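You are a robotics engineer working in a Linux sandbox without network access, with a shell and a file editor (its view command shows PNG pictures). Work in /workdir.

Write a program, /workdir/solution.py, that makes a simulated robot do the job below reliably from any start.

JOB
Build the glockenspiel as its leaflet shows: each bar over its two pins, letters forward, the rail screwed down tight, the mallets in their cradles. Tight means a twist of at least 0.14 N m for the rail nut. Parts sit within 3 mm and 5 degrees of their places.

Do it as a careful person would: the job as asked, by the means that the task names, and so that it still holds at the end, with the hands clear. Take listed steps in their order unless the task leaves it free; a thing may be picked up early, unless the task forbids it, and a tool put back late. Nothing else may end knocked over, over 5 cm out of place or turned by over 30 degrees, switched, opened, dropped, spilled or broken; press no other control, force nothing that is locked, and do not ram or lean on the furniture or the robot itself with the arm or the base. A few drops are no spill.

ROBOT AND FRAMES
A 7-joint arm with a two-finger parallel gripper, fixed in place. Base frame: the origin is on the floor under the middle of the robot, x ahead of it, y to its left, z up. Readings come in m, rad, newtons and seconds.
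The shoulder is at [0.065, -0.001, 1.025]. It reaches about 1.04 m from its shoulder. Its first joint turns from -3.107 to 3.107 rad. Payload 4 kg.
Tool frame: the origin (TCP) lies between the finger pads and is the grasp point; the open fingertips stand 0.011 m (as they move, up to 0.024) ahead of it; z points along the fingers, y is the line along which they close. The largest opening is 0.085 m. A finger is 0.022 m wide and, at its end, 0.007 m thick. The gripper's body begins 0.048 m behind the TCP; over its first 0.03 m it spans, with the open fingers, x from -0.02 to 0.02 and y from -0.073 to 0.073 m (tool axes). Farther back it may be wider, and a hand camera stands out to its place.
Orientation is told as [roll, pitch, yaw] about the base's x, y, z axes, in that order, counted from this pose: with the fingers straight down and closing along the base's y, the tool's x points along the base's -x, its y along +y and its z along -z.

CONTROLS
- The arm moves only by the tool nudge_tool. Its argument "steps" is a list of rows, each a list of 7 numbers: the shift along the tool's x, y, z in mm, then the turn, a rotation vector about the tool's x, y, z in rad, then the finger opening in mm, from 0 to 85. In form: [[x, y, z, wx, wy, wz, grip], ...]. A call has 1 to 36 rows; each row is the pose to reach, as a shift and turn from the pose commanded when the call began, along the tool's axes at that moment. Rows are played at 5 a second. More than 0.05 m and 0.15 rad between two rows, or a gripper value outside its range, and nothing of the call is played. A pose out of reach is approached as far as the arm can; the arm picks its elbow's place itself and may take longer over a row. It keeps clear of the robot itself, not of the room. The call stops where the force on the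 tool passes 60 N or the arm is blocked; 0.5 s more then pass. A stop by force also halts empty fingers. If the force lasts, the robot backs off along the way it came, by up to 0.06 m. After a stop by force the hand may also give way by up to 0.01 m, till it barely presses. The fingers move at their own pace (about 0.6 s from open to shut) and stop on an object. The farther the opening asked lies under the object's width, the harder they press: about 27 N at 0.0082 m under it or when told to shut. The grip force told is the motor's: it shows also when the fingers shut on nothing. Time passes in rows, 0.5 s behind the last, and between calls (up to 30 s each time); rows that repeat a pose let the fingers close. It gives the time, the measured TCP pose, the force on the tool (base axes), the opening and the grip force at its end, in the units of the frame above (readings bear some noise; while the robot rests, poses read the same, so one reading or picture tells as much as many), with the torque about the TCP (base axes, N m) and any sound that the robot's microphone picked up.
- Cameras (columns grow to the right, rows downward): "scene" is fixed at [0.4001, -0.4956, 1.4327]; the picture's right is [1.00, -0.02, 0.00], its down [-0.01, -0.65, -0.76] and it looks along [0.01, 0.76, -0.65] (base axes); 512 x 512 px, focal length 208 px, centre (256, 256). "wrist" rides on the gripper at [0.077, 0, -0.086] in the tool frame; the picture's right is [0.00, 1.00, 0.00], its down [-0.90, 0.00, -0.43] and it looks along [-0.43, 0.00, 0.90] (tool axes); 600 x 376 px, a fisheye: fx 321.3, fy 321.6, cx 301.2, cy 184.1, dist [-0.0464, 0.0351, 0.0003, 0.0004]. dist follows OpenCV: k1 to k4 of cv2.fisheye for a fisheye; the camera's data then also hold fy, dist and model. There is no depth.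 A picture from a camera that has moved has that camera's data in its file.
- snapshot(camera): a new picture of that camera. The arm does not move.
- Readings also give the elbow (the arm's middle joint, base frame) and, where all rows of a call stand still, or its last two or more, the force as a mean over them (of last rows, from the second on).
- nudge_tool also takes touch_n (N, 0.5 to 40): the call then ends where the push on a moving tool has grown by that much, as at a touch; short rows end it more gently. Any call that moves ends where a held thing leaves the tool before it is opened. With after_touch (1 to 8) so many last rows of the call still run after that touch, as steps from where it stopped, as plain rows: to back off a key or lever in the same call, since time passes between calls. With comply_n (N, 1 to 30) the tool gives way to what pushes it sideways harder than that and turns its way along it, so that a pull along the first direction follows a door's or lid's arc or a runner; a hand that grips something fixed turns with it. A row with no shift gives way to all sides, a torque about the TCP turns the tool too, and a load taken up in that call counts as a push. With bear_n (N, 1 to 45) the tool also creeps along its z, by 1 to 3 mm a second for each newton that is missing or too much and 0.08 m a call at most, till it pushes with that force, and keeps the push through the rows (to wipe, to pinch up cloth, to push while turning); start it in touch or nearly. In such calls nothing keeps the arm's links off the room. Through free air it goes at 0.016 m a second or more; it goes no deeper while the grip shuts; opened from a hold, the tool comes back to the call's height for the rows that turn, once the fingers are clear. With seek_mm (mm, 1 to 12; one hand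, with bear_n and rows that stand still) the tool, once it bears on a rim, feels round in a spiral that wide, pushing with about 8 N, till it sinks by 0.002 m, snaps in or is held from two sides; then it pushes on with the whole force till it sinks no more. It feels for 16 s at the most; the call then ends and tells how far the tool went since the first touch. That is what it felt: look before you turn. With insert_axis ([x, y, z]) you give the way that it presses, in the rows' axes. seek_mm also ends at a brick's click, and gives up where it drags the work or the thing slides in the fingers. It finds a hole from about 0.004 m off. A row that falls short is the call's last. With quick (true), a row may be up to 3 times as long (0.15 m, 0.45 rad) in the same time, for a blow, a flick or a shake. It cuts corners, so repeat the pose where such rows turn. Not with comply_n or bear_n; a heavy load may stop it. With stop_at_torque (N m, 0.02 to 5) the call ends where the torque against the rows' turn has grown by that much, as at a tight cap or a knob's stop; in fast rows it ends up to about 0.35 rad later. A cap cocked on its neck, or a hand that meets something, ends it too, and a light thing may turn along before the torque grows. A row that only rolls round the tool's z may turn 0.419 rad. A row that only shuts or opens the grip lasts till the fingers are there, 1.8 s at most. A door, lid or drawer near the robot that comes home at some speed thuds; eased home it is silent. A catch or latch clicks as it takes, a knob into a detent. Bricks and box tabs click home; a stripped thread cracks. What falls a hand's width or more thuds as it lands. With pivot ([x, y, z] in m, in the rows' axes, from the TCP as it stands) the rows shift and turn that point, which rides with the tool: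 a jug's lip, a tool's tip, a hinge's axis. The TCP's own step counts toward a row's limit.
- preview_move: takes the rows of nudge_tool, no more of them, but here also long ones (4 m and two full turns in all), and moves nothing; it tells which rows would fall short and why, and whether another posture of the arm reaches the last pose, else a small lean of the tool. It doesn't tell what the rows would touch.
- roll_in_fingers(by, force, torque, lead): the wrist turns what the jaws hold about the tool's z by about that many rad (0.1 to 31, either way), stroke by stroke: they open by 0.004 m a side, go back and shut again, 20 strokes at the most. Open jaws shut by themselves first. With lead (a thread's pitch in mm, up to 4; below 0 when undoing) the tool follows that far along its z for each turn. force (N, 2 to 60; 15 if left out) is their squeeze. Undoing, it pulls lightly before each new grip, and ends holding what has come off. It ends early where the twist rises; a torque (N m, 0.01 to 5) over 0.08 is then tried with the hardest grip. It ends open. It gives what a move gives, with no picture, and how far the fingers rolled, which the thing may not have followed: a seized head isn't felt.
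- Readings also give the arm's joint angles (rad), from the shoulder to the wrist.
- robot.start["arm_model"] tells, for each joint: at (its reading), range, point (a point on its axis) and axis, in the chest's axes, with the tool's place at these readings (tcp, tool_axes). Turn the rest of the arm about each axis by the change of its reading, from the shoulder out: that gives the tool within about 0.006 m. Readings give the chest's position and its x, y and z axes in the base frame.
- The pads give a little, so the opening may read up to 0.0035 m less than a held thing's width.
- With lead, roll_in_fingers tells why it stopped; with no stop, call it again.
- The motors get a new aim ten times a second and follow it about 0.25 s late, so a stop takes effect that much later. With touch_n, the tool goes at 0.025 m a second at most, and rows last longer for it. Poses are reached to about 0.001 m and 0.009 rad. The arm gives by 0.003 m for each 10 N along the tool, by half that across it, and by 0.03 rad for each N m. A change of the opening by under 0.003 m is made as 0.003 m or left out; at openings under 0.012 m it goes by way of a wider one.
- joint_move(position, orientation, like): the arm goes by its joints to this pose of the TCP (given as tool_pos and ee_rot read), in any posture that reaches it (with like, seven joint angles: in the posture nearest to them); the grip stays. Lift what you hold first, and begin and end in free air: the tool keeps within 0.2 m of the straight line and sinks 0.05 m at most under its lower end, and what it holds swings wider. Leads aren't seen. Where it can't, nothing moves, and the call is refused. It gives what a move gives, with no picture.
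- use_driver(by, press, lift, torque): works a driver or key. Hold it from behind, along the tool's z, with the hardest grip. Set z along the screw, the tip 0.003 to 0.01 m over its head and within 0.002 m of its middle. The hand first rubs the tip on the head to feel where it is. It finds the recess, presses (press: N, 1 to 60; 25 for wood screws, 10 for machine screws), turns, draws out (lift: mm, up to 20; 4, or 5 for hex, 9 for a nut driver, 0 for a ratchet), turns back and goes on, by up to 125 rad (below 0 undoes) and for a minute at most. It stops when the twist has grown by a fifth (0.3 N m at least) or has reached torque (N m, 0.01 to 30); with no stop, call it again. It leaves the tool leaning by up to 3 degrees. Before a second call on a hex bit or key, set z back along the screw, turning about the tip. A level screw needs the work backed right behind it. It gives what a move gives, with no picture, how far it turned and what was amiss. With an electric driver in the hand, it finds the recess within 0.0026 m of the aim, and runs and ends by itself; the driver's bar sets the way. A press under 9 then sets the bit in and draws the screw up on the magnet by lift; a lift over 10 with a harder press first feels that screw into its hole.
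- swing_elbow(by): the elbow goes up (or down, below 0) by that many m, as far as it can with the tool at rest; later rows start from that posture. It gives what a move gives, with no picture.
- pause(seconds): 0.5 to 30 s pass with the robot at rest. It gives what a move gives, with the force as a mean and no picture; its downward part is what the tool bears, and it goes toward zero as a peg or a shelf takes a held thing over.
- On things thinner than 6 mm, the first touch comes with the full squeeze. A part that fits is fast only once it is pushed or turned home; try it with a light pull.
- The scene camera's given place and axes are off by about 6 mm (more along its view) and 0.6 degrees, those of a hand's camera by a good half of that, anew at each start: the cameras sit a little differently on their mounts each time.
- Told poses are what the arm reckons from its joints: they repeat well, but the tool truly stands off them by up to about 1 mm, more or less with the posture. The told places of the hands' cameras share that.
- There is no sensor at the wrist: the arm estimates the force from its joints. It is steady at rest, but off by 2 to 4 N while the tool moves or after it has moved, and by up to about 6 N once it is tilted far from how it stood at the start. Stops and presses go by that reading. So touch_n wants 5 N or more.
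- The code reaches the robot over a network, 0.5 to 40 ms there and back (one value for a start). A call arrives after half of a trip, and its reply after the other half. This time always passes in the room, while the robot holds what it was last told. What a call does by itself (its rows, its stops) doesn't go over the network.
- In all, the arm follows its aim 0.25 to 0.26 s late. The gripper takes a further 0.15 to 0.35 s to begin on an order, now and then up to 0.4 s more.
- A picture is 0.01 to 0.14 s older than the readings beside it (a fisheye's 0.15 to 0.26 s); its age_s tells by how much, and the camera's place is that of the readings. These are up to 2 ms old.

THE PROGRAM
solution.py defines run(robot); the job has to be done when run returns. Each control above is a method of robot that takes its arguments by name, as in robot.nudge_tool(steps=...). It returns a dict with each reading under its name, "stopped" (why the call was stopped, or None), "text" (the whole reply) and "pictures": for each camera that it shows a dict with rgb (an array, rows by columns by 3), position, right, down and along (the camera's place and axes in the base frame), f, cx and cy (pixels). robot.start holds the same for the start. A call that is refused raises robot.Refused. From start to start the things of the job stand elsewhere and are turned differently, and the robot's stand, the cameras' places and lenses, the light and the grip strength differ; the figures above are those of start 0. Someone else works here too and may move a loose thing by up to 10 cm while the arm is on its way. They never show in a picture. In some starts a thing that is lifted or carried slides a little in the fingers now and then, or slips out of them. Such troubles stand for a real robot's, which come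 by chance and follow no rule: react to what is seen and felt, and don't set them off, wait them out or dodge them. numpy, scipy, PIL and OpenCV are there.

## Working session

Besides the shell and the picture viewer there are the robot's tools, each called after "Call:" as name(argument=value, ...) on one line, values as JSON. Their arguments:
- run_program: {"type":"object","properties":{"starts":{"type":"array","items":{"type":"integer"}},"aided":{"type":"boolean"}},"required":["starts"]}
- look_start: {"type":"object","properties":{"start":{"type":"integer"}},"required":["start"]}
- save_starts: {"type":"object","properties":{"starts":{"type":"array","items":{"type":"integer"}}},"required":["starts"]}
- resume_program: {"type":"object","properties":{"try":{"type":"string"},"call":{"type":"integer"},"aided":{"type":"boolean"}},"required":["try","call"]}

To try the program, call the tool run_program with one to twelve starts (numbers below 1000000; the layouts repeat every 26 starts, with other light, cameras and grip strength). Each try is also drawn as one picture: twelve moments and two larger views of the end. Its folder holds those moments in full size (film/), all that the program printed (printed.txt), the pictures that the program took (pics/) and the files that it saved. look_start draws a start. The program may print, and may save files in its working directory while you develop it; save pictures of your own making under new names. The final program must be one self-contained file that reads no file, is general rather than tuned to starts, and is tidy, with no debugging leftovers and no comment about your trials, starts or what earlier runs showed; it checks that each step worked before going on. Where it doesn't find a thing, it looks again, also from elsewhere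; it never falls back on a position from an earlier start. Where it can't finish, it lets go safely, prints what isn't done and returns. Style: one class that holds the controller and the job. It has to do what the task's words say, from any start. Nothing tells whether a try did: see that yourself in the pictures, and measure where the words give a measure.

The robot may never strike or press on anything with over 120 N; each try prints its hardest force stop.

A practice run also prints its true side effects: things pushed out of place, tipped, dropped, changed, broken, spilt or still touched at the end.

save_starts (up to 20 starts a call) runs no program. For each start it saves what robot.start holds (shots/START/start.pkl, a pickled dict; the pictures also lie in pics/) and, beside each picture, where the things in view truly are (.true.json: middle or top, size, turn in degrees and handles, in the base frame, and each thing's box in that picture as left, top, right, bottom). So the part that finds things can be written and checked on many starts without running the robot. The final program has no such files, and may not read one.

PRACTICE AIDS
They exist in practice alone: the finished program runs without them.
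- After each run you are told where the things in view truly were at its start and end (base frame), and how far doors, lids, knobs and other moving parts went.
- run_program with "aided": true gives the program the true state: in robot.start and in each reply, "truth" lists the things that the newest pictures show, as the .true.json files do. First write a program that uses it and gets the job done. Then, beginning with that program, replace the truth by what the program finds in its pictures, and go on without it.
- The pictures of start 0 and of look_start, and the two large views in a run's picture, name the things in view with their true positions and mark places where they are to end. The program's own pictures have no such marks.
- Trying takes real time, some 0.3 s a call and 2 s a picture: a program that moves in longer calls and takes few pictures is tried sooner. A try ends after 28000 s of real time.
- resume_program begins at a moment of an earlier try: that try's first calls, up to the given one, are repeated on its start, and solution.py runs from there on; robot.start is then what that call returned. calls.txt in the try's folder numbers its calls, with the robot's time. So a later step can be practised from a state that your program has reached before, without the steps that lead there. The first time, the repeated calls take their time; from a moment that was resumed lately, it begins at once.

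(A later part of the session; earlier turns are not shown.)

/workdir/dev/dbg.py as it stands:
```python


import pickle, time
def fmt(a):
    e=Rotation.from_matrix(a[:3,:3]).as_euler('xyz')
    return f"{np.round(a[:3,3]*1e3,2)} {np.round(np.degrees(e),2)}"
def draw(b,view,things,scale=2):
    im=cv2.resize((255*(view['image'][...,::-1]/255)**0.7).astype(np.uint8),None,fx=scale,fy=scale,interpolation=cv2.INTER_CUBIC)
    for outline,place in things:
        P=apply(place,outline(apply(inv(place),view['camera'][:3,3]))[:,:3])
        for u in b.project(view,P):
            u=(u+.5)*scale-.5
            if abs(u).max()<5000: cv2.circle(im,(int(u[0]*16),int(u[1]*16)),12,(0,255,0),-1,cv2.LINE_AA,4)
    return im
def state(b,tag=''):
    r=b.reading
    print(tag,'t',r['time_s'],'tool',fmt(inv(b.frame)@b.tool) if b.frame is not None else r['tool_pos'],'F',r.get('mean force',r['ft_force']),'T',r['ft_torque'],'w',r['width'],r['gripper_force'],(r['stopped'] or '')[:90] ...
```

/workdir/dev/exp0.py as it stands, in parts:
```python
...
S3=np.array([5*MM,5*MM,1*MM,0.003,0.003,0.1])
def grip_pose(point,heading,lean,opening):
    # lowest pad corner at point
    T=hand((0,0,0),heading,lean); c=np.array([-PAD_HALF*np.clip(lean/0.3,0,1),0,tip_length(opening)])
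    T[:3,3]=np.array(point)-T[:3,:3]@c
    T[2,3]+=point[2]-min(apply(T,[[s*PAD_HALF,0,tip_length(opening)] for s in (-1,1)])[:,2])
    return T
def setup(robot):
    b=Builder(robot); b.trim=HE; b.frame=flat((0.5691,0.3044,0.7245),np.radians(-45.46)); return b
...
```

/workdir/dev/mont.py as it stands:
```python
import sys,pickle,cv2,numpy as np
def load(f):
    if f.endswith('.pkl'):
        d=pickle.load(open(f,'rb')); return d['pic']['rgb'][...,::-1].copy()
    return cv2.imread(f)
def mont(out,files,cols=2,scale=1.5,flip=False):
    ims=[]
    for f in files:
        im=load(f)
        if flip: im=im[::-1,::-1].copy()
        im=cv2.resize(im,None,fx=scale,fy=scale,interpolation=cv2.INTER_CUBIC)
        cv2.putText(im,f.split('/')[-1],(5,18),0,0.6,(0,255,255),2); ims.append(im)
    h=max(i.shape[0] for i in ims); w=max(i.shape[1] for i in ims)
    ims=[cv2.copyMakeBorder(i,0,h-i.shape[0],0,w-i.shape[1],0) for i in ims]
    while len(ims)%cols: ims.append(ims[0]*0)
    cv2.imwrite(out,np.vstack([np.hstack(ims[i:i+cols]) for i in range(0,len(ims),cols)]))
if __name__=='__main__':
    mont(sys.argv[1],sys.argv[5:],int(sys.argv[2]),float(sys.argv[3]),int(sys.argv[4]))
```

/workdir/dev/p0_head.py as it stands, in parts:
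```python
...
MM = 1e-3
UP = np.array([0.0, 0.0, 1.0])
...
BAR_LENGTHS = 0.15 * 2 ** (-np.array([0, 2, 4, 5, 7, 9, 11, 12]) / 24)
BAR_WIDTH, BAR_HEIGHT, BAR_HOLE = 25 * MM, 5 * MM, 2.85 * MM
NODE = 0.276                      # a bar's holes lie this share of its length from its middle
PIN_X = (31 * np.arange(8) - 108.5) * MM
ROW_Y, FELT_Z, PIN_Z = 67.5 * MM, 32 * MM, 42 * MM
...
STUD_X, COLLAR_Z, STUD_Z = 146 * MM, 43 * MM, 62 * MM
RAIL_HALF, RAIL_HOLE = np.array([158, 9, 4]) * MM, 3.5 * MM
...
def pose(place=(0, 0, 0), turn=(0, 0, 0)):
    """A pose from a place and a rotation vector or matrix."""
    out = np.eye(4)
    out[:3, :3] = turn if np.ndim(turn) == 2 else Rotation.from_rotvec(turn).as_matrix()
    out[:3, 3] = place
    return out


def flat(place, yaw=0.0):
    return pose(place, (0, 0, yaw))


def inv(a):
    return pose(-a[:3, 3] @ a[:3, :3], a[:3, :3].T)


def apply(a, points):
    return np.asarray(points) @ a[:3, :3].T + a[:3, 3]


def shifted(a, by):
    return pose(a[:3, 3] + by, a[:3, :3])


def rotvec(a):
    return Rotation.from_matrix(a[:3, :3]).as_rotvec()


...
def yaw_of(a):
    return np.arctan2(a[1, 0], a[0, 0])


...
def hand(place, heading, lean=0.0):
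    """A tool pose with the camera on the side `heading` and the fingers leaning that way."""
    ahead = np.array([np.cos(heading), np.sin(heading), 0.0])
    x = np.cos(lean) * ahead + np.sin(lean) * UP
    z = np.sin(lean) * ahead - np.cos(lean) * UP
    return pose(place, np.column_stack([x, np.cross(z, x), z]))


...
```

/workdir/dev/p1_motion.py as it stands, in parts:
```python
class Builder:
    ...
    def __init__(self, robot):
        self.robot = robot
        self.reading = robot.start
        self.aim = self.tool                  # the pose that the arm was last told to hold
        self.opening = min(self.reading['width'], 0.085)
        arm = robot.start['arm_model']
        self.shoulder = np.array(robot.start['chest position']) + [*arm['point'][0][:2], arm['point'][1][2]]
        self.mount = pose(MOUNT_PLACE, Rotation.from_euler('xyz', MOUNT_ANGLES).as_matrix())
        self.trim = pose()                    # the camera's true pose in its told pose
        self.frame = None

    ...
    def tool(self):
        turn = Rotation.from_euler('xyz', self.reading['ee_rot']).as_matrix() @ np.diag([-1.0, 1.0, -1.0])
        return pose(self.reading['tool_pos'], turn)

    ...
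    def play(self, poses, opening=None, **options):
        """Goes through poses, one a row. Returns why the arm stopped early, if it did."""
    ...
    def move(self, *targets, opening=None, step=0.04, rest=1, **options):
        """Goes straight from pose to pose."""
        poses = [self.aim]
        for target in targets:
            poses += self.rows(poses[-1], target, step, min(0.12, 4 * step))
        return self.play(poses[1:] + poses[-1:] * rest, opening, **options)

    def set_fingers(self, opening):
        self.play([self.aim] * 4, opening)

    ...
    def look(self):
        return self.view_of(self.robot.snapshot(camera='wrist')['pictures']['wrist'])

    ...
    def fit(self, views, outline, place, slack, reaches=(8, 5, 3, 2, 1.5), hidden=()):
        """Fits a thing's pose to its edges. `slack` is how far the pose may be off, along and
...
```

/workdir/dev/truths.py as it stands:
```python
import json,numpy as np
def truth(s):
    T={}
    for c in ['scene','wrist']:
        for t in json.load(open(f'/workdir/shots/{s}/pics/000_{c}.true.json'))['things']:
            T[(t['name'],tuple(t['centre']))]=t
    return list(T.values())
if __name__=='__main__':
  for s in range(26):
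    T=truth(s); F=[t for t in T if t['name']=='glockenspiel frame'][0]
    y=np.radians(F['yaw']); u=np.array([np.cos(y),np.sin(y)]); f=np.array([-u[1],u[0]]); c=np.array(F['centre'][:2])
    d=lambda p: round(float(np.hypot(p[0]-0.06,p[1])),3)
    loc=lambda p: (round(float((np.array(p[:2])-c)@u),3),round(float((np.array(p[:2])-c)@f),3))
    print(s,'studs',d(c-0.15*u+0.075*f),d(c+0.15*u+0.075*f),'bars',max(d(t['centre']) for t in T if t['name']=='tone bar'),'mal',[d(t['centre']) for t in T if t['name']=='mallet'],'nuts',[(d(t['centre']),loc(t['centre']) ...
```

View /workdir/start0/pics/000_scene.png

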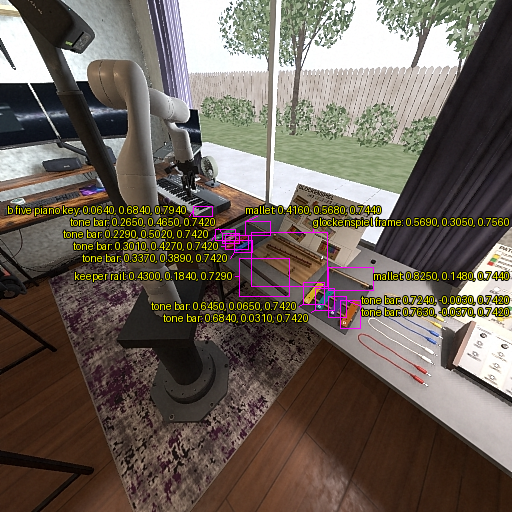

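```bash
cd /workdir; ls runs/007_start0 runs/007_start0/film; tail -12 runs/007_start0/printed.txt; tail -3 runs/007_start0/calls.txt; python3 dev/truths.py
```

```text
runs/007_start0:
calls.txt
film
film.png
hover0.png
hover1.png
hover2.png
hover3.png
hover4.png
hover5.png
hover6.png
hover7.png
pics
placed0.png
placed1.png
placed2.png
placed3.png
placed4.png
placed5.png
placed6.png
placed7.png
printed.txt
solution.py

runs/007_start0/film:
00_0s.png
01_14s.png
02_24s.png
03_45s.png
04_60s.png
05_73s.png
06_85s.png
07_96s.png
08_110s.png
09_133s.png
10_151s.png
11_166s.png
open t 145.6 tool [77.5 35.7 62.1] [-179.89  -29.28   89.67] F [3.08, 1.02, 2.38] T [-0.45, 0.29, -0.07] w 0.0307 0.0  []
placed [ 0.21 -0.06  2.42] [-0.17  1.1  -0.54] 0.9883720930232558
bar 7 [265.2  463.49 742.01] [ 1.000e-02 -3.000e-02  4.371e+01] 0.984375
at t 152.3 tool [-327.26 -105.87   39.5 ] [ 1.800e+02 -1.100e-01  8.915e+01] F [-0.6, 0.6, 0.6] T [-0.17, -0.22, 0.01] w 0.0372 0.0  []
gripped t 154.0 tool [-327.26 -105.87   39.6 ] [ 1.800e+02 -1.100e-01  8.915e+01] F [-0.67, 0.55, 0.86] T [-0.15, -0.24, -0.02] w 0.0247 21.6  []
hover t 159.7 tool [107.89  36.93  70.5 ] [-179.83    0.     90.07] F [1.56, 0.85, 0.45] T [-0.26, 0.17, -0.06] w 0.0247 21.1  []
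in hand moved [-0.6   0.66  0.07] [ 0.   -1.47 -0.17] 0.8289473684210527 frame [-0.29 -0.17 -0.11] [-0.02 -0.01 -0.07] 0.9051724137931034
err [-0.65  0.66 12.19] [ 0.19 -0.19  0.04]
down t 162.9 tool [107.89  37.64  62.  ] [-179.77    1.09   90.07] F [1.21, 0.78, 0.23] T [-0.27, 0.1, -0.08] w 0.0247 21.4  []
err [-0.39  0.45  5.79] [ 0.19 -0.3   0.04]
open t 164.6 tool [107.89  37.64  62.1 ] [-179.77    1.09   90.07] F [1.2, 0.77, 0.55] T [-0.29, 0.14, -0.05] w 0.0312 0.1  []
placed [ 0.8  -0.11  1.27] [ 0.25 -0.78  0.05] 0.9765625
99 164.6 s nudge_tool
100 166.1 s nudge_tool
101 166.1 s snapshot
0 studs 0.651 0.714 bars 0.704 mal [0.67, 0.779] nuts [(0.598, (-0.338, -0.01))] []
1 studs 0.693 0.729 bars 0.71 mal [0.74, 0.822] nuts [(0.417, (-0.11, -0.199)), (0.5, (0.053, -0.135))] []
2 studs 0.609 0.618 bars 0.587 mal [0.641, 0.683] nuts [(0.598, (-0.378, -0.041)), (0.353, (0.115, -0.193))] [(-0.034, 0.258)]
3 studs 0.758 0.771 bars 0.73 mal [0.793, 0.829] nuts [(0.734, (-0.348, -0.011)), (0.497, (0.11, -0.198))] []
4 studs 0.632 0.702 bars 0.669 mal [0.692, 0.763] nuts [(0.64, (-0.343, 0.056)), (0.48, (0.155, -0.192))] []
5 studs 0.687 0.728 bars 0.756 mal [0.734, 0.862] nuts [(0.725, (-0.395, 0.05)), (0.772, (0.197, 0.104))] []
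6 studs 0.663 0.696 bars 0.699 mal [0.678, 0.776] nuts [(0.762, (-0.278, 0.151)), (0.692, (0.242, 0.032))] []
7 studs 0.619 0.712 bars 0.718 mal [0.655, 0.828] nuts [(0.732, (-0.316, 0.182)), (0.452, (0.097, -0.207))] []
8 studs 0.723 0.787 bars 0.776 mal [0.714, 0.863] nuts [(0.551, (-0.412, -0.156))] []
9 studs 0.646 0.738 bars 0.731 mal [0.658, 0.815] nuts [(0.413, (-0.024, -0.201))] []
10 studs 0.647 0.697 bars 0.686 mal [0.687, 0.789] nuts [(0.424, (-0.144, -0.148)), (0.762, (0.305, 0.066))] [(-0.01, 0.267)]
11 studs 0.67 0.729 bars 0.727 mal [0.68, 0.813] nuts [(0.42, (-0.35, -0.233)), (0.847, (0.259, 0.154))] []
12 studs 0.568 0.698 bars 0.754 mal [0.623, 0.82] nuts [(0.709, (-0.284, 0.229)), (0.836, (0.409, 0.003))] []
13 studs 0.617 0.698 bars 0.728 mal [0.616, 0.769] nuts [(0.682, (-0.315, 0.127)), (0.918, (0.393, 0.178))] [(-0.013, 0.234)]
14 studs 0.639 0.655 bars 0.652 mal [0.709, 0.75] nuts [(0.609, (-0.197, 0.033)), (0.444, (0.215, -0.186))] []
15 studs 0.692 0.756 bars 0.767 mal [0.738, 0.859] nuts [(0.479, (-0.384, -0.196)), (0.755, (0.24, 0.026))] []
16 studs 0.746 0.809 bars 0.795 mal [0.797, 0.886] nuts [(0.706, (-0.241, 0.03)), (0.559, (0.017, -0.142))] []
17 studs 0.628 0.74 bars 0.756 mal [0.636, 0.846] nuts [(0.525, (-0.431, -0.05)), (0.433, (0.018, -0.208))] []
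18 studs 0.672 0.725 bars 0.702 mal [0.734, 0.818] nuts [(0.639, (-0.191, 0.038)), (0.796, (0.35, 0.045))] []
19 studs 0.626 0.696 bars 0.674 mal [0.644, 0.755] nuts [(0.367, (-0.022, -0.209)), (0.84, (0.271, 0.173))] [(0.031, 0.231)]
20 studs 0.692 0.712 bars 0.715 mal [0.71, 0.821] nuts [(0.818, (-0.259, 0.181))] []
21 studs 0.624 0.707 bars 0.773 mal [0.688, 0.867] nuts [(0.576, (-0.195, 0.027)), (0.779, (0.188, 0.137))] []
22 studs 0.636 0.698 bars 0.717 mal [0.642, 0.782] nuts [(0.773, (-0.308, 0.193))] []
23 studs 0.667 0.729 bars 0.736 mal [0.714, 0.826] nuts [(0.679, (-0.333, 0.06)), (0.969, (0.313, 0.262))] [(-0.008, 0.268)]
24 studs 0.786 0.792 bars 0.751 mal [0.763, 0.865] nuts [(0.535, (-0.03, -0.164)), (0.549, (0.236, -0.212))] []
25 studs 0.693 0.725 bars 0.731 mal [0.705, 0.802] nuts [(0.665, (-0.354, -0.01)), (0.881, (0.275, 0.194))] []
```

```bash
cd /workdir/dev && cat > exp2.py <<'EOF'
def resumed(robot):
    if 'arm_model' not in robot.start:
        s=pickle.loads(ARM); robot.start['arm_model']=s; robot.start.setdefault('chest position',[0,0,1.025])
    return setup(robot)
def seat(F,k): return F@flat((PIN_X[k],ROW_Y-NODE*BAR_LENGTHS[k],FELT_Z+BAR_HEIGHT/2),np.pi/2)
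def barboxes(F): return [(seat(F,k),np.array([BAR_LENGTHS[k],BAR_WIDTH,BAR_HEIGHT])/2) for k in range(8)]
def hi(T,z=0.85): return pose((*T[:2,3],z),T[:3,:3])
def pick_rail(b,off=0.06,side=1):
    F=b.frame
    R=flat((0.43,0.184,0.7245+0.004),np.radians(-48)+(np.pi if side<0 else 0))
    V=hand((0.43-0.03,0.184-0.03,0.88),yaw_of(F)+np.pi/2)
    b.move(hi(b.aim),V,opening=0.034,rest=2); v=b.look()
    R,q=b.fit([v],rail_outline,R,S3); print('rail',fmt(R),q); cv2.imwrite('rail0.png',draw(b,v,[(rail_outline,R)]))
    G=grip_pose(apply(R,(off,0,-0.0025)),yaw_of(R),0,0.018)
    b.move(shifted(G,UP*0.04),rest=2); v1=b.look()
    R,q=b.fit([v,v1],rail_outline,R,S3); print('rail',fmt(R),q); cv2.imwrite('rail1.png',draw(b,v1,[(rail_outline,R)]))
    G=grip_pose(apply(R,(off,0,-0.0025)),yaw_of(R),0,0.018)
    b.move(G,step=0.008); state(b,'at'); b.set_fingers(0.009); state(b,'gripped')
    return inv(b.tool)@R
def run(robot):
    b=resumed(robot); F=b.frame
    held=pick_rail(b)
    goal=F@flat((0,ROW_Y,COLLAR_Z+0.004))
    T=shifted(goal,UP*0.025)@inv(held)
    b.move(hi(b.aim),hi(T),T,step=0.025,rest=2); state(b,'hover'); v=b.look()
    R2,q=b.fit([v],rail_outline,v['tool']@held,np.array([3*MM,3*MM,3*MM,0.03,0.1,0.05]))
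    print('in hand moved',fmt(inv(v['tool']@held)@R2),q)
    F2,q2=b.fit([v],frame_outline,F,np.array([2*MM,2*MM,1*MM,0.002,0.002,0.02]),hidden=barboxes(F)+[(R2,RAIL_HALF)])
    print('frame',fmt(inv(F)@F2),q2)
    cv2.imwrite('rail2.png',draw(b,v,[(rail_outline,R2),(frame_outline,F2)]))
    held=inv(b.tool)@R2
    for dx,dy,yaw in [(0,0,0),(1,0,0),(1.5,0,0),(2,0,0),(2.5,0,0),(0,1,0),(0,1.5,0),(0,2,0),(0,2.5,0),(0,0,1.5),(0,0,2.5),(0,0,3.5)]:
        g=goal@flat((dx*MM+STUD_X,dy*MM,0),yaw/292)@flat((-STUD_X,0,0))
        b.move(shifted(g,UP*0.022)@inv(held),step=0.004,rest=2); e=inv(goal)@b.tool@held
        print((dx,dy,yaw),'holes off',np.round((apply(e,[[STUD_X,0,0],[-STUD_X,0,0]])-[[STUD_X,0,0],[-STUD_X,0,0]])*1e3,2).tolist())
        b.move(shifted(g,UP*0.008)@inv(held),step=0.0015,touch_n=5,rest=2); state(b,'down'); print('   err',fmt(inv(goal)@b.tool@held))
        v=b.look(); R3,q=b.fit([v],rail_outline,v['tool']@held,np.array([3*MM,3*MM,3*MM,0.03,0.1,0.05])); print('   moved',fmt(inv(v['tool']@held)@R3),q)
        b.move(shifted(b.aim,UP*0.016),step=0.004,rest=2)
        v=b.look(); R3,q=b.fit([v],rail_outline,v['tool']@held,np.array([3*MM,3*MM,3*MM,0.03,0.1,0.05])); print('   after',fmt(inv(v['tool']@held)@R3),q)
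        held=inv(b.tool)@R3
EOF
python3 - <<'EOF'
import pickle
s=pickle.load(open('/workdir/shots/0/start.pkl','rb'))
print(s.keys()); print(s['arm_model'])
open('/workdir/dev/arm.py','w').write('ARM='+repr(pickle.dumps(s['arm_model']))+'\n')
EOF
cat p0_head.py p1_motion.py dbg.py arm.py exp0.py exp2.py > ../solution.py
```

```text
dict_keys(['stopped', 'text', 'time_s', 'tool_pos', 'ee_rot', 'ft_force', 'ft_torque', 'width', 'gripper_force', 'joint angles', 'elbow', 'chest position', 'chest axes', 'pictures', 'arm_model'])
{'at': [1.41407, 0.35744, -0.06842, 1.47969, 0.02496, 1.30533, 1.65667], 'range': [[-3.05433, 3.05433], [-2.19911, 2.19911], [-3.05433, 3.05433], [0.03491, 2.53073], [-3.05433, 3.05433], [-2.04204, 2.04204], [-3.05433, 3.05433]], 'point': [[0.06, 0.0, -0.1284], [0.0653, -0.0008, 0.0], [0.0831, 0.0709, 0.1971], [0.0882, 0.1441, 0.3943], [0.0992, 0.3451, 0.3398], [0.1078, 0.447, 0.312], [0.1077, 0.447, 0.1445]], 'axis': [[0.0, 0.0, 1.0], [-0.9877, 0.1561, 0.0], [-0.0546, -0.3456, -0.9368], [-0.9954, 0.0925, 0.0239], [-0.083, -0.9614, 0.2624], [-0.9963, 0.086, -0.0001], [-0.0001, 0.0001, 1.0]], 'slides': [False, False, False, False, False, False, False], 'tcp': [0.1077, 0.447, 0.0025], 'tool_axes': [[-1.0, 0.0002, -0.0001], [0.0002, 1.0, -0.0001], [0.0001, -0.0001, -1.0]]}
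```

Call:
resume_program(try="007_start0", call=100)

```text
start 0: the program ran to its end; ended at 249 s after 68 calls; force stops 0; side effects: glock keeper is still touched; picture: runs/008_start0/film.png
truly, at the start (base frame, m): glockenspiel frame middle [0.569, 0.305, 0.756], turned -45.0 degrees; tone bar middle [0.301, 0.427, 0.742], turned -46.0 degrees; tone bar middle [0.763, -0.037, 0.742], turned -41.0 degrees; tone bar middle [0.645, 0.065, 0.742], turned -41.0 degrees; tone bar middle [0.229, 0.502, 0.742], turned -46.0 degrees; tone bar middle [0.684, 0.031, 0.742], turned -41.0 degrees; tone bar middle [0.337, 0.389, 0.742], turned -46.0 degrees; tone bar middle [0.724, -0.003, 0.742], turned -41.0 degrees; tone bar middle [0.265, 0.465, 0.742], turned -46.0 degrees; keeper rail middle [0.43, 0.184, 0.729], turned -48.0 degrees; mallet middle [0.416, 0.568, 0.744], turned -46.0 degrees; mallet middle [0.825, 0.148, 0.744], turned -41.0 degrees; rail nut middle [0.323, 0.537, 0.736], turned -44.0 degrees; c six piano key middle [0.086, 0.676, 0.794], turned to -0.0 degrees (shut 0.0, open 3.0); b five piano key middle [0.064, 0.684, 0.794], turned to -0.0 degrees (shut 0.0, open 3.0); a five piano key middle [0.047, 0.702, 0.794], turned to -0.0 degrees (shut 0.0, open 3.0)
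truly, at the end (base frame, m): glockenspiel frame middle [0.569, 0.305, 0.756], turned -45.0 degrees; tone bar middle [0.511, 0.401, 0.759], turned -45.0 degrees; tone bar middle [0.535, 0.38, 0.759], turned -45.0 degrees; tone bar middle [0.558, 0.36, 0.759], turned -45.0 degrees; tone bar middle [0.58, 0.339, 0.759], turned -45.0 degrees; tone bar middle [0.604, 0.318, 0.759], turned -46.0 degrees; tone bar middle [0.626, 0.297, 0.759], turned -45.0 degrees; tone bar middle [0.651, 0.276, 0.759], turned -46.0 degrees; tone bar middle [0.672, 0.255, 0.759], turned -45.0 degrees; keeper rail middle [0.616, 0.351, 0.798], turned -45.0 degrees; mallet middle [0.416, 0.568, 0.744], turned -46.0 degrees; mallet middle [0.825, 0.148, 0.744], turned -41.0 degrees; glockenspiel leaflet middle [0.751, 0.436, 0.858], turned -45.0 degrees; parts rest middle [0.743, 0.06, 0.738], turned -41.0 degrees; parts rest middle [0.327, 0.487, 0.738], turned -46.0 degrees
truly, parts that move: c six piano key turns from 0 (shut) to 3 (open) degrees: -0 at the start, -0 to -0 on the way, -0 at the end; b five piano key turns from 0 (shut) to 3 (open) degrees: -0 at the start, -0 to -0 on the way, -0 at the end; a five piano key turns from 0 (shut) to 3 (open) degrees: -0 at the start, -0 to -0 on the way, -0 at the end
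.12]
   moved [-0.65 -0.36 -0.28] [-0.04 -0.25 -0.01] 0.9615384615384616
   after [-0.24 -0.22 -0.89] [ 0.12 -0.47 -0.09] 0.8775510204081632
(0, 1.5, 0) holes off [[0.74, 0.86, 22.54], [0.74, 0.88, 21.25]]
down t 218.3 tool [60.26 68.37 78.7 ] [-1.7989e+02  8.0000e-01  5.0000e-02] F [1.37, 0.18, 2.17] T [-0.12, 0.17, 0.02] w 0.0179 23.5  []
   err [0.31 1.01 7.49] [ 0.37 -0.25 -0.01]
   moved [-1.18 -0.07  1.03] [-0.07  0.15 -0.01] 0.96
   after [-1.15 -0.02  0.43] [-0.09 -0.01 -0.03] 0.9056603773584906
(0, 2, 0) holes off [[0.73, 1.25, 22.5], [0.74, 1.48, 20.5]]
down t 223.1 tool [61.81 69.23 89.2 ] [-1.7989e+02  7.4000e-01 -7.0000e-02] F [1.2, 0.3, 2.8] T [-0.24, 0.1, -0.02] w 0.0179 23.4 stopped in row 6: the force on the tool changed by as much as was asked; the commanded pos []
   err [ 1.18  1.78 18.24] [ 0.23 -0.45 -0.16]
   moved [-0.53  0.22  0.68] [ 0.07  0.39 -0.02] 0.86
   after [-0.95  0.17  1.45] [ 0.04  0.89 -0.  ] 0.9
(0, 2.5, 0) holes off [[-0.67, 3.33, 20.89], [-0.65, 1.07, 22.81]]
down t 229.1 tool [60.11 70.21 84.1 ] [180.     0.52   0.56] F [0.8, 1.6, 2.5] T [-0.37, 0.16, -0.08] w 0.0179 23.7 stopped in row 9: the force on the tool changed by as much as was asked; the commanded pos []
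   err [-0.97  2.2  14.34] [0.1  0.09 0.44]
   moved [ 0.07 -0.1  -2.81] [-0.07 -3.2   0.13] 0.9411764705882353
   after [ 0.27 -0.08 -3.18] [-0.11 -3.34  0.12] 0.9411764705882353
(0, 0, 1.5) holes off [[0.6, 0.15, 21.71], [0.6, -0.65, 23.03]]
down t 235.7 tool [62.53 67.68 77.4 ] [1.7971e+02 4.1300e+00 1.6000e-01] F [1.1, 1.54, 1.68] T [-0.49, -0.05, 0.09] w 0.0179 24.4  []
   err [ 0.32 -0.25  8.17] [-0.38  0.26  0.16]
   moved [ 0.23  0.24 -0.77] [ 0.09 -0.5  -0.06] 0.9183673469387755
   after [-0.33  0.1  -1.24] [-0.11 -0.66 -0.  ] 0.9411764705882353
(0, 0, 2.5) holes off [[0.51, -0.8, 21.35], [0.51, -1.48, 22.96]]
down t 241.5 tool [62.68 67.26 78.7 ] [179.89   4.98   0.28] F [2.61, 2.17, 1.89] T [-0.4, 0.21, 0.0] w 0.0179 23.9  []
   err [ 0.08 -0.85  8.96] [-0.3   0.32  0.25]
   moved [-0.4   0.39  0.71] [-0.01  0.26 -0.14] 0.9019607843137255
   after [-0.11  0.51  1.22] [-0.25  0.64 -0.22] 0.96
(0, 0, 3.5) holes off [[-0.21, -0.74, 21.47], [-0.19, -2.35, 24.21]]
down t 247.6 tool [61.9  66.61 77.5 ] [-179.71    4.41    0.56] F [2.91, 0.89, 3.64] T [-0.18, 0.4, 0.03] w 0.0179 23.6  []
   err [-0.11 -1.24  8.29] [-0.16  0.31  0.31]
   moved [-0.2   0.15  1.54] [0.09 1.92 0.  ] 0.98
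   after [-0.56 -0.02  2.3 ] [-0.05  2.45  0.1 ] 0.9215686274509803
```

```bash
cd /workdir; head -42 runs/008_start0/printed.txt | cut -c1-200; python3 dev/mont.py v/a.png 2 0.55 1 runs/008_start0/rail0.png runs/008_start0/rail1.png runs/008_start0/rail2.png
```

```text
rail [429.75 184.07 729.29] [ 4.000e-02 -1.000e-02 -4.837e+01] 0.9563106796116505
rail [429.93 184.14 729.95] [  0.    -0.16 -48.32] 0.9144736842105263
at t 174.7 tool [  48.46 -187.42   27.9 ] [179.77   0.23  -3.05] F [1.5, 1.4, 3.0] T [-0.22, 0.14, -0.13] w 0.0341 0.1  []
gripped t 176.4 tool [  48.46 -187.42   27.8 ] [179.77   0.23  -3.05] F [1.55, 1.38, 3.01] T [-0.21, 0.13, -0.14] w 0.0179 23.3  []
hover t 180.7 tool [60.7  66.53 93.4 ] [ 1.796e+02  4.000e-01 -1.200e-01] F [1.77, -0.18, 2.19] T [-0.22, 0.08, 0.12] w 0.0179 23.9  []
in hand moved [-0.45 -0.6  -0.33] [-0.05  0.3  -0.33] 0.9375
frame [0.   0.11 0.46] [ 0.02 -0.07 -0.06] 0.9618320610687023
(0, 0, 0) holes off [[-0.25, -0.97, 21.06], [-0.24, 0.29, 22.03]]
down t 184.9 tool [61.12 67.24 77.  ] [ 1.796e+02  4.000e-01 -1.000e-02] F [1.71, 1.84, 2.34] T [-0.44, 0.2, 0.1] w 0.0179 23.7  []
   err [ 0.53 -0.38  7.34] [-0.25  0.19 -0.13]
   moved [0.44 0.1  0.09] [0.12 0.01 0.  ] 0.9583333333333334
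   after [-0.39  0.12 -0.68] [ 0.05 -0.24  0.  ] 0.9215686274509803
(1, 0, 0) holes off [[1.23, -0.42, 21.45], [1.23, 0.57, 20.6]]
down t 189.4 tool [61.26 67.95 88.1 ] [ 1.796e+02  4.000e-01 -1.200e-01] F [2.1, 1.2, 0.5] T [-0.21, 0.29, -0.12] w 0.0179 23.3 stopped in row 6: the force on the tool changed by as much as was asked;
   err [ 0.66  0.49 17.52] [-0.23 -0.17 -0.19]
   moved [-0.45 -0.01  1.03] [ 0.01  0.33 -0.01] 0.92
   after [-1.18  0.14  0.49] [ 0.07  0.24 -0.08] 0.9230769230769231
(1.5, 0, 0) holes off [[1.8, -0.23, 21.65], [1.8, -1.33, 22.91]]
down t 194.9 tool [63.81 67.12 89.8 ] [179.89   0.52   0.33] F [2.3, 1.3, 3.3] T [-0.35, 0.33, -0.03] w 0.0179 23.3 stopped in row 6: the force on the tool changed by as much as was asked; the command
   err [ 2.36 -0.61 19.69] [0.08 0.08 0.22]
   moved [ 0.39 -0.01  0.43] [ 0.02  0.12 -0.02] 0.86
   after [-0.39  0.04  0.66] [ 0.03  0.29 -0.03] 0.9038461538461539
(2, 0, 0) holes off [[1.64, -0.63, 21.48], [1.64, 0.05, 22.75]]
down t 200.2 tool [63.03 67.61 89.8 ] [ 1.7971e+02  4.0000e-01 -7.0000e-02] F [0.3, 1.4, 3.4] T [-0.29, -0.16, 0.07] w 0.0179 23.4 stopped in row 5: the force on the tool changed by as much as was ask
   err [ 1.82  0.14 20.19] [-0.12  0.13 -0.13]
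   moved [ 0.2   0.03 -0.09] [-0.02 -0.07 -0.03] 0.88
   after [-0.2   0.13 -0.43] [ 0.02 -0.07 -0.08] 1.0
(2.5, 0, 0) holes off [[3.02, -0.24, 21.83], [3.02, 0.31, 21.9]]
down t 205.7 tool [63.1  67.68 89.6 ] [1.7971e+02 5.2000e-01 5.0000e-02] F [2.1, 0.7, 1.3] T [-0.25, 0.09, -0.05] w 0.0179 22.9 stopped in row 7: the force on the tool changed by as much as was asked;
   err [ 1.91  0.11 19.49] [-0.13  0.13  0.01]
   moved [ 0.15  0.06 -0.24] [-0.06 -0.25 -0.08] 0.9411764705882353
   after [0.9  0.09 0.12] [-0.   -0.11 -0.1 ] 0.9591836734693877
(0, 1, 0) holes off [[0.94, 0.29, 22.01], [0.94, 0.89, 21.85]]
down t 212.3 tool [60.05 68.01 78.2 ] [ 1.7971e+02  5.2000e-01 -7.0000e-02] F [1.85, -0.28, 2.29] T [0.07, 0.22, -0.01] w 0.0179 23.4  []
   err [0.23 0.86 7.93] [-0.13 -0.03 -0.12]
   moved [-0.65 -0.36 -0.28] [-0.04 -0.25 -0.01] 0.9615384615384616
   after [-0.24 -0.22 -0.89] [ 0.12 -0.47 -0.09] 0.8775510204081632
(0, 1.5, 0) holes off [[0.74, 0.86, 22.54], [0.74, 0.88, 21.25]]
down t 218.3 tool [60.26 68.37 78.7 ] [-1.7989e+02  8.0000e-01  5.0000e-02] F [1.37, 0.18, 2.17] T [-0.12, 0.17, 0.02] w 0.0179 23.5  []
   err [0.31 1.01 7.49] [ 0.37 -0.25 -0.01]
   moved [-1.18 -0.07  1.03] [-0.07  0.15 -0.01] 0.96
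   after [-1.15 -0.02  0.43] [-0.09 -0.01 -0.03] 0.9056603773584906
```

View /workdir/v/a.png

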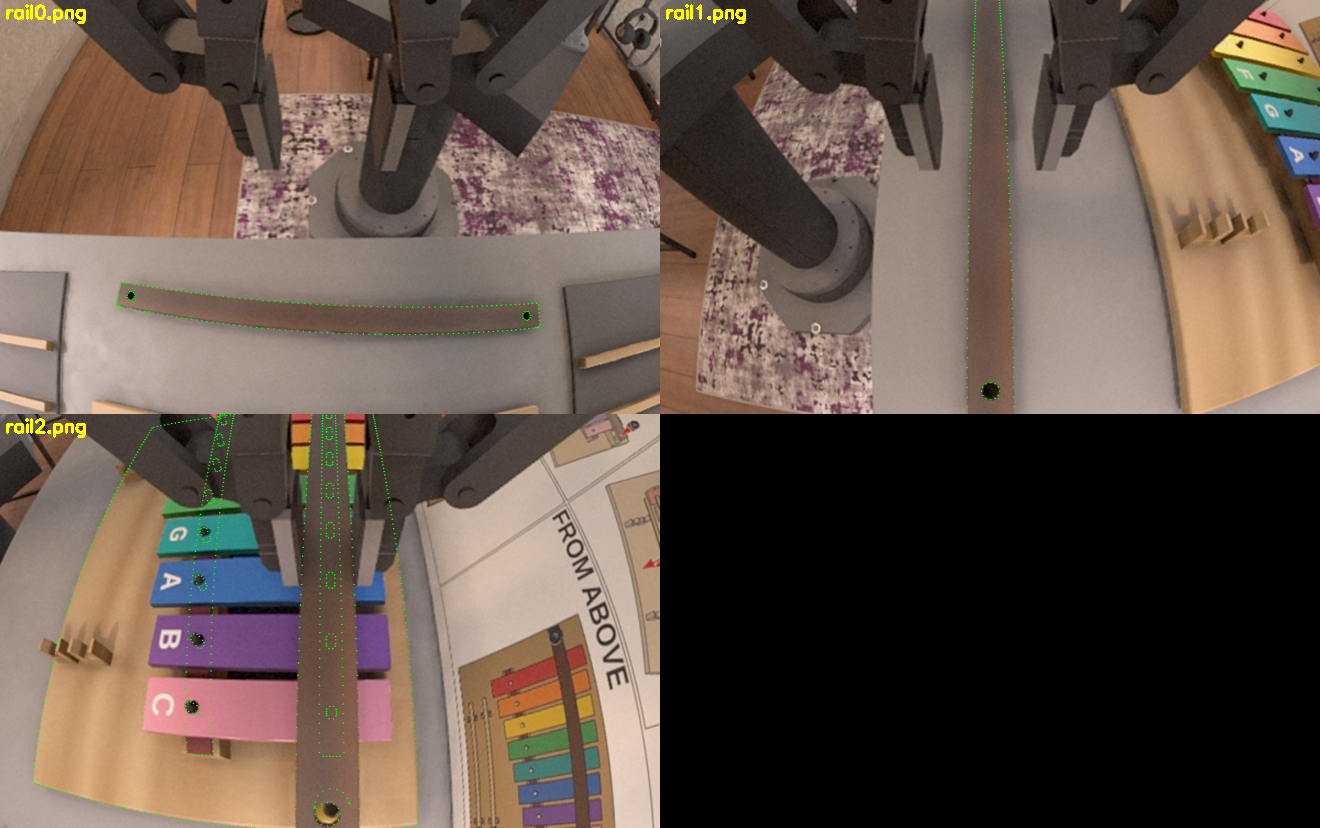

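```bash
cd /workdir/dev && sed -n 100,118p ../runs/008_start0/calls.txt; cat > exp3.py <<'EOF'
def settle(b,T,n=3,drop=1*MM):
    corr=pose()
    for k in range(n):
        want=shifted(T,UP*drop*(n-1-k))
        b.move(want@corr,step=0.01,rest=2)
        e=inv(b.tool)@want; print('   settle',fmt(e))
        corr=corr@e
    return corr
def run(robot):
    b=resumed(robot); F=b.frame
    b.move(shifted(b.aim,-UP*0.012),step=0.001,touch_n=5); state(b,'rail down')
    b.set_fingers(0.03); b.move(shifted(b.aim,UP*0.03),hi(b.aim))
    H=yaw_of(F)+np.pi/2
    N=flat((0.323,0.537,0.7245+0.005+0.006))
    G=grip_pose(N[:3,3]-UP*0.004,H,0,0.02)
    b.move(hi(G),shifted(G,UP*0.04),opening=0.034,rest=2); v=b.look()
    N,q=b.fit([v],nut_outline,N,np.array([5*MM,5*MM,0.5*MM,1e-3,1e-3,1e-3])); print('nut',fmt(N),q); cv2.imwrite('nut0.png',draw(b,v,[(nut_outline,N)]))
    G=grip_pose(N[:3,3]-UP*0.004,H,0,0.02)
    settle(b,G); state(b,'at'); b.set_fingers(0.011); state(b,'gripped')
    held=inv(b.tool)@N
    goal=F@flat((-STUD_X,ROW_Y,STUD_Z+0.006),-yaw_of(F))
    T=shifted(goal,UP*0.02)@inv(held)
    b.move(hi(b.aim),hi(T),T,step=0.025,rest=2); state(b,'hover'); v=b.look()
    N2,q=b.fit([v],nut_outline,v['tool']@held,np.array([3*MM,3*MM,3*MM,0.02,0.02,1e-3]))
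    print('in hand moved',fmt(inv(v['tool']@held)@N2),q)
    R=F@flat((0,ROW_Y,COLLAR_Z+0.004))
    F2,q2=b.fit([v],frame_outline,F,np.array([2*MM,2*MM,1*MM,0.002,0.002,0.02]),hidden=barboxes(F)+[(R,RAIL_HALF)])
    print('frame',fmt(inv(F)@F2),q2)
    cv2.imwrite('nut1.png',draw(b,v,[(nut_outline,N2),(frame_outline,F2),(rail_outline,R)]))
    held=inv(b.tool)@N2
    goal=F2@inv(F)@goal
    T=pose((shifted(goal,UP*0.002)@inv(held))[:3,3],G[:3,:3])
    settle(b,T); print('err',fmt(inv(goal)@b.tool@held))
    b.move(shifted(b.aim,-UP*0.016),step=0.001,touch_n=5); state(b,'touch'); print('err',fmt(inv(goal)@b.tool@held))
    cv2.imwrite('nut2.png',draw(b,b.look(),[]))
    for k in range(4):
        r=robot.roll_in_fingers(by=6.28,force=15,torque=0.2,lead=1.0); b.reading=r; b.aim=b.tool; state(b,'roll'); print(r['text'])
        v=b.look(); N3,q=b.fit([v],nut_outline,b.tool@held,np.array([1*MM,1*MM,5*MM,0.02,0.02,1e-3])); print('nut at',fmt(inv(F)@N3),q)
        cv2.imwrite(f'nut{3+k}.png',draw(b,v,[(nut_outline,N3)]))
EOF
python3 - <<'EOF'
s=open('exp2.py').read(); open('exp2h.py','w').write(s[:s.index('def run(')])
EOF
cat p0_head.py p1_motion.py dbg.py arm.py exp0.py exp2h.py exp3.py > ../solution.py
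```

```text
100 166.1 s nudge_tool
101 169.0 s nudge_tool
102 169.1 s snapshot
103 172.9 s nudge_tool
104 172.9 s snapshot
105 174.7 s nudge_tool
106 176.4 s nudge_tool
107 180.7 s nudge_tool
108 180.7 s snapshot
109 182.0 s nudge_tool
110 184.9 s nudge_tool
111 184.9 s snapshot
112 186.6 s nudge_tool
113 186.7 s snapshot
114 187.8 s nudge_tool
115 189.4 s nudge_tool
116 189.5 s snapshot
117 191.4 s nudge_tool
118 191.4 s snapshot
```

Call:
resume_program(try="008_start0", call=110)

```text
start 0: the program ran to its end; ended at 318 s after 24 calls; force stops 0; side effects: none; picture: runs/009_start0/film.png
truly, at the start (base frame, m): glockenspiel frame middle [0.569, 0.305, 0.756], turned -45.0 degrees; tone bar middle [0.301, 0.427, 0.742], turned -46.0 degrees; tone bar middle [0.763, -0.037, 0.742], turned -41.0 degrees; tone bar middle [0.645, 0.065, 0.742], turned -41.0 degrees; tone bar middle [0.229, 0.502, 0.742], turned -46.0 degrees; tone bar middle [0.684, 0.031, 0.742], turned -41.0 degrees; tone bar middle [0.337, 0.389, 0.742], turned -46.0 degrees; tone bar middle [0.724, -0.003, 0.742], turned -41.0 degrees; tone bar middle [0.265, 0.465, 0.742], turned -46.0 degrees; keeper rail middle [0.43, 0.184, 0.729], turned -48.0 degrees; mallet middle [0.416, 0.568, 0.744], turned -46.0 degrees; mallet middle [0.825, 0.148, 0.744], turned -41.0 degrees; rail nut middle [0.323, 0.537, 0.736], turned -44.0 degrees; c six piano key middle [0.086, 0.676, 0.794], turned to -0.0 degrees (shut 0.0, open 3.0); b five piano key middle [0.064, 0.684, 0.794], turned to -0.0 degrees (shut 0.0, open 3.0); a five piano key middle [0.047, 0.702, 0.794], turned to -0.0 degrees (shut 0.0, open 3.0)
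truly, at the end (base frame, m): glockenspiel frame middle [0.569, 0.305, 0.756], turned -45.0 degrees; tone bar middle [0.511, 0.401, 0.759], turned -45.0 degrees; tone bar middle [0.535, 0.38, 0.759], turned -46.0 degrees; tone bar middle [0.558, 0.36, 0.759], turned -45.0 degrees; tone bar middle [0.58, 0.339, 0.759], turned -45.0 degrees; tone bar middle [0.604, 0.318, 0.759], turned -46.0 degrees; tone bar middle [0.626, 0.297, 0.759], turned -46.0 degrees; tone bar middle [0.651, 0.276, 0.759], turned -46.0 degrees; tone bar middle [0.672, 0.255, 0.759], turned -45.0 degrees; keeper rail middle [0.617, 0.352, 0.772], turned -45.0 degrees; mallet middle [0.416, 0.568, 0.744], turned -46.0 degrees; mallet middle [0.825, 0.148, 0.744], turned -41.0 degrees; parts rest middle [0.327, 0.487, 0.738], turned -46.0 degrees; glockenspiel leaflet middle [0.751, 0.436, 0.858], turned -45.0 degrees
truly, parts that move: c six piano key turns from 0 (shut) to 3 (open) degrees: -0 at the start, -0 to -0 on the way, -0 at the end; b five piano key turns from 0 (shut) to 3 (open) degrees: -0 at the start, -0 to -0 on the way, -0 at the end; a five piano key turns from 0 (shut) to 3 (open) degrees: -0 at the start, -0 to -0 on the way, -0 at the end
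0.16, -0.01] w 0.0057 25.4 the grip shut on nothing []
time_s: 232.3
tool_pos: [0.5135, 0.4545, 0.801]
ee_rot: [-0.012, -0.012, -2.373]
ft_force: [1.2, 1.5, 2.5]
mean force: [1.2, 1.38, 2.55]
ft_torque: [-0.45, 0.16, -0.01]
width: 0.0057
gripper_force: 25.4
joint angles: [0.855, 1.03, 0.192, 0.979, -0.192, 1.161, 0.093]
elbow: [0.3011, 0.2692, 1.2411]
chest position: [-0.0002, -0.0, 1.0249]
chest axes: [[1.0, 0.0, 0.0], [0.0, 1.0, 0.0], [0.0, 0.0, 1.0]]
fingers rolled: 3.142
strokes: 2
stopped: the grip shut on nothing
nut at [-145.78   70.49   64.11] [-3.000e-02  5.800e-01  4.513e+01] 0.0
roll t 254.6 tool [-145.65   68.41   76.4 ] [178.85  -0.8  -90.54] F [0.92, 0.12, 2.91] T [-0.12, 0.11, -0.17] w 0.0127 0.1  []
time_s: 254.6
tool_pos: [0.5157, 0.4562, 0.8009]
ee_rot: [0.02, 0.014, 0.768]
ft_force: [0.8, 0.1, 3.1]
mean force: [0.92, 0.12, 2.91]
ft_torque: [-0.12, 0.11, -0.17]
width: 0.0127
gripper_force: 0.1
joint angles: [1.007, 1.082, 0.604, 0.972, -0.576, 1.246, -2.855]
elbow: [0.2653, 0.3121, 1.2189]
chest position: [-0.0002, -0.0, 1.0249]
chest axes: [[1.0, 0.0, 0.0], [0.0, 1.0, 0.0], [0.0, 0.0, 1.0]]
fingers rolled: 6.283
strokes: 3
nut at [-146.06   63.4    62.29] [ 3.000e-02 -1.910e+00 -1.349e+02] 0.5714285714285714
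roll t 286.2 tool [-145.86   68.06   76.3 ] [179.08  -0.23 -90.54] F [2.8, 1.11, 2.41] T [-0.35, 0.41, -0.07] w 0.0127 0.0  []
time_s: 286.2
tool_pos: [0.5153, 0.4561, 0.8008]
ee_rot: [0.016, 0.004, 0.768]
ft_force: [3.2, 0.8, 2.1]
mean force: [2.8, 1.11, 2.41]
ft_torque: [-0.35, 0.41, -0.07]
width: 0.0127
gripper_force: 0.0
joint angles: [0.99, 1.063, 0.538, 0.991, -0.517, 1.21, -2.88]
elbow: [0.2681, 0.305, 1.2271]
chest position: [-0.0002, -0.0, 1.0249]
chest axes: [[1.0, 0.0, 0.0], [0.0, 1.0, 0.0], [0.0, 0.0, 1.0]]
fingers rolled: 6.283
strokes: 3
nut at [-146.06   63.37   62.6 ] [  -0.36   -1.5  -134.89] 0.25
roll t 317.7 tool [-146.57   68.62   76.1 ] [179.2   -0.23 -90.54] F [2.72, 0.7, 1.6] T [-0.23, 0.32, 0.04] w 0.0127 0.1  []
time_s: 317.7
tool_pos: [0.5152, 0.457, 0.8006]
ee_rot: [0.014, 0.004, 0.768]
ft_force: [2.6, 0.5, 1.4]
mean force: [2.72, 0.7, 1.6]
ft_torque: [-0.23, 0.32, 0.04]
width: 0.0127
gripper_force: 0.1
joint angles: [0.99, 1.063, 0.534, 0.988, -0.511, 1.21, -2.885]
elbow: [0.268, 0.305, 1.2259]
chest position: [-0.0002, -0.0, 1.0249]
chest axes: [[1.0, 0.0, 0.0], [0.0, 1.0, 0.0], [0.0, 0.0, 1.0]]
fingers rolled: 6.283
strokes: 3
nut at [-146.87   63.45   62.16] [  -0.3    -1.18 -134.9 ] 0.5357142857142857
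```

```bash
cd /workdir; cat runs/009_start0/printed.txt | cut -c1-300 | grep -v '^joint\|^elbow\|^chest\|^time_s\|^ee_rot\|^tool_pos\|^ft_'
```

```text
rail down t 188.2 tool [60.55 67.8  64.9 ] [ 1.796e+02  4.000e-01 -7.000e-02] F [1.9, 0.3, 1.6] T [-0.11, 0.29, -0.01] w 0.0179 0.0  []
nut [322.89 536.28 735.41] [ 0. -0.  0.] 0.5
   settle [ 1.12  0.01 -1.57] [ 0.23 -0.11 -0.04]
   settle [-0.02 -0.13  0.63] [0.   0.   0.36]
   settle [ 0.33 -0.06 -0.47] [ 0.    0.   -0.16]
at t 199.2 tool [-337.9   -13.18   30.8 ] [180.     0.    89.84] F [1.39, 0.26, 2.25] T [-0.19, 0.14, 0.08] w 0.0341 0.1  []
gripped t 200.9 tool [-338.04  -13.04   31.1 ] [180.     0.    89.84] F [1.56, 0.23, 1.97] T [-0.17, 0.18, 0.04] w 0.0203 22.8  []
hover t 204.7 tool [-146.34   66.43  107.9 ] [180.     0.    89.84] F [2.52, 0.45, 1.31] T [-0.18, 0.2, -0.05] w 0.0203 22.8  []
in hand moved [3.44 3.36 7.59] [ 0.04 -0.38  0.  ] 0.8333333333333334
frame [ 0.08 -1.98  0.81] [-0.02 -0.01  0.08] 0.8813559322033898
   settle [-0.15  0.23  2.37] [ 0.23 -0.17  0.18]
   settle [-0.17  0.23  3.37] [ 0.23 -0.4   0.18]
   settle [-0.97 -0.14  2.68] [-0.69  0.51 -0.34]
err [0.75 0.58 4.65] [ 0.1   0.45 -0.23]
touch t 210.8 tool [-146.38   62.25   79.7 ] [-179.31    0.29   89.67] F [1.8, 2.2, 2.8] T [-0.43, 0.12, -0.22] w 0.0203 23.5 stopped in row 8: the force on the tool changed by as much as was asked; the commanded pos []
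err [ 1.19  1.41 -1.43] [ 0.26  0.28 -0.23]
roll t 232.3 tool [-145.98   65.65   76.5 ] [-179.31    0.69   89.5 ] F [1.2, 1.38, 2.55] T [-0.45, 0.16, -0.01] w 0.0057 25.4 the grip shut on nothing []
mean force: [1.2, 1.38, 2.55]
width: 0.0057
gripper_force: 25.4
fingers rolled: 3.142
strokes: 2
stopped: the grip shut on nothing
nut at [-145.78   70.49   64.11] [-3.000e-02  5.800e-01  4.513e+01] 0.0
roll t 254.6 tool [-145.65   68.41   76.4 ] [178.85  -0.8  -90.54] F [0.92, 0.12, 2.91] T [-0.12, 0.11, -0.17] w 0.0127 0.1  []
mean force: [0.92, 0.12, 2.91]
width: 0.0127
gripper_force: 0.1
fingers rolled: 6.283
strokes: 3
nut at [-146.06   63.4    62.29] [ 3.000e-02 -1.910e+00 -1.349e+02] 0.5714285714285714
roll t 286.2 tool [-145.86   68.06   76.3 ] [179.08  -0.23 -90.54] F [2.8, 1.11, 2.41] T [-0.35, 0.41, -0.07] w 0.0127 0.0  []
mean force: [2.8, 1.11, 2.41]
width: 0.0127
gripper_force: 0.0
fingers rolled: 6.283
strokes: 3
nut at [-146.06   63.37   62.6 ] [  -0.36   -1.5  -134.89] 0.25
roll t 317.7 tool [-146.57   68.62   76.1 ] [179.2   -0.23 -90.54] F [2.72, 0.7, 1.6] T [-0.23, 0.32, 0.04] w 0.0127 0.1  []
mean force: [2.72, 0.7, 1.6]
width: 0.0127
gripper_force: 0.1
fingers rolled: 6.283
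strokes: 3
nut at [-146.87   63.45   62.16] [  -0.3    -1.18 -134.9 ] 0.5357142857142857
```

```bash
cd /workdir; cat > dev/cropm.py <<'EOF'
import sys,cv2,numpy as np
# cropm out x0 y0 x1 y1 scale cols files...  (coords in the file's px; output flipped 180)
out=sys.argv[1]; x0,y0,x1,y1=map(int,sys.argv[2:6]); sc=float(sys.argv[6]); cols=int(sys.argv[7]); ims=[]
for f in sys.argv[8:]:
    im=cv2.imread(f)[y0:y1,x0:x1][::-1,::-1].copy(); im=cv2.resize(im,None,fx=sc,fy=sc,interpolation=cv2.INTER_CUBIC)
    cv2.putText(im,f.split('/')[-1],(3,14),0,0.45,(0,255,255),1); ims.append(im)
while len(ims)%cols: ims.append(ims[0]*0)
cv2.imwrite(out,np.vstack([np.hstack(ims[i:i+cols]) for i in range(0,len(ims),cols)]))
EOF
R=runs/009_start0; python3 dev/cropm.py v/a.png 400 150 800 620 0.9 4 $R/nut0.png $R/nut1.png $R/nut2.png $R/nut3.png
```

```text
(no output)
```

View /workdir/v/a.png

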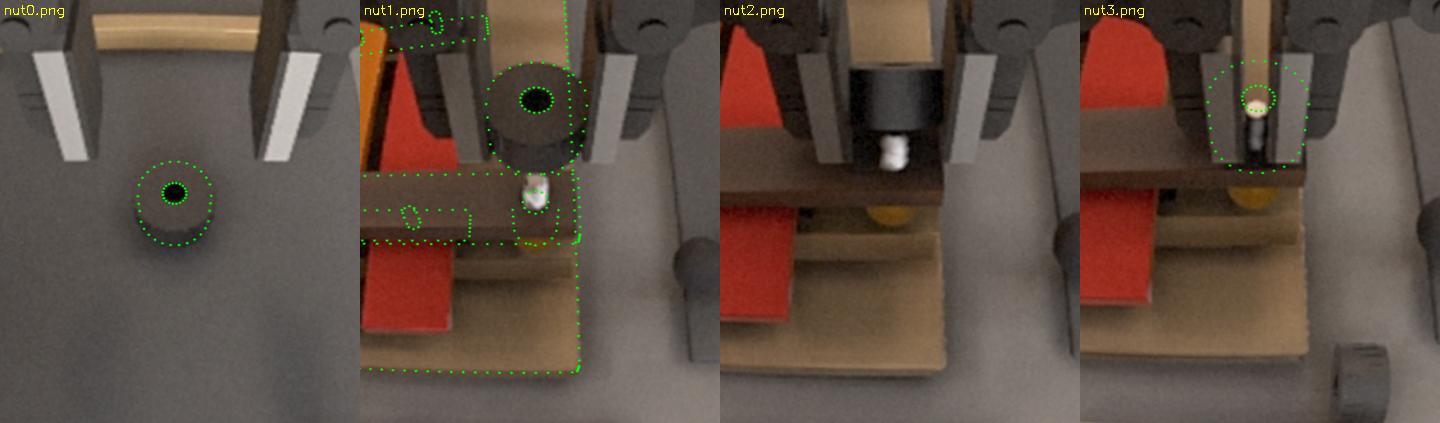

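```bash
cd /workdir/dev && sed -n 110,126p ../runs/009_start0/calls.txt; cat > exp4.py <<'EOF'
def run(robot):
    b=resumed(robot); F=b.frame; state(b,'start')
    b.move(shifted(b.aim,UP*0.06),rest=3); A=b.aim
    def err(): return np.round((inv(b.tool)@b.aim)[:3,3]*1e3,1).tolist(), np.round(rotvec(inv(b.tool)@b.aim)*1e3,1).tolist(), b.reading['joint angles']
    print('init',err())
    for k in range(3):
        b.play([b.aim]*2); print('rest',err())
    for ax in range(3):
        for d in [0.3,0.6,0.9,1.2,1.5,1.8,1.5,1.2,0.9,0.6,0.3,0]:
            b.play([A@pose(np.eye(3)[ax]*d*MM)]*2); print(ax,d,np.round((inv(A)@b.tool)[:3,3]*1e3,1).tolist(),err()[1:])
EOF
cat p0_head.py p1_motion.py dbg.py arm.py exp0.py exp2h.py exp4.py > ../solution.py
```

```text
110 184.9 s nudge_tool
111 188.2 s nudge_tool
112 189.9 s nudge_tool
113 191.0 s nudge_tool
114 195.2 s nudge_tool
115 195.2 s snapshot
116 197.0 s nudge_tool
117 198.1 s nudge_tool
118 199.2 s nudge_tool
119 200.9 s nudge_tool
120 204.7 s nudge_tool
121 204.7 s snapshot
122 206.3 s nudge_tool
123 207.4 s nudge_tool
124 208.7 s nudge_tool
125 210.8 s nudge_tool
126 210.8 s snapshot
```

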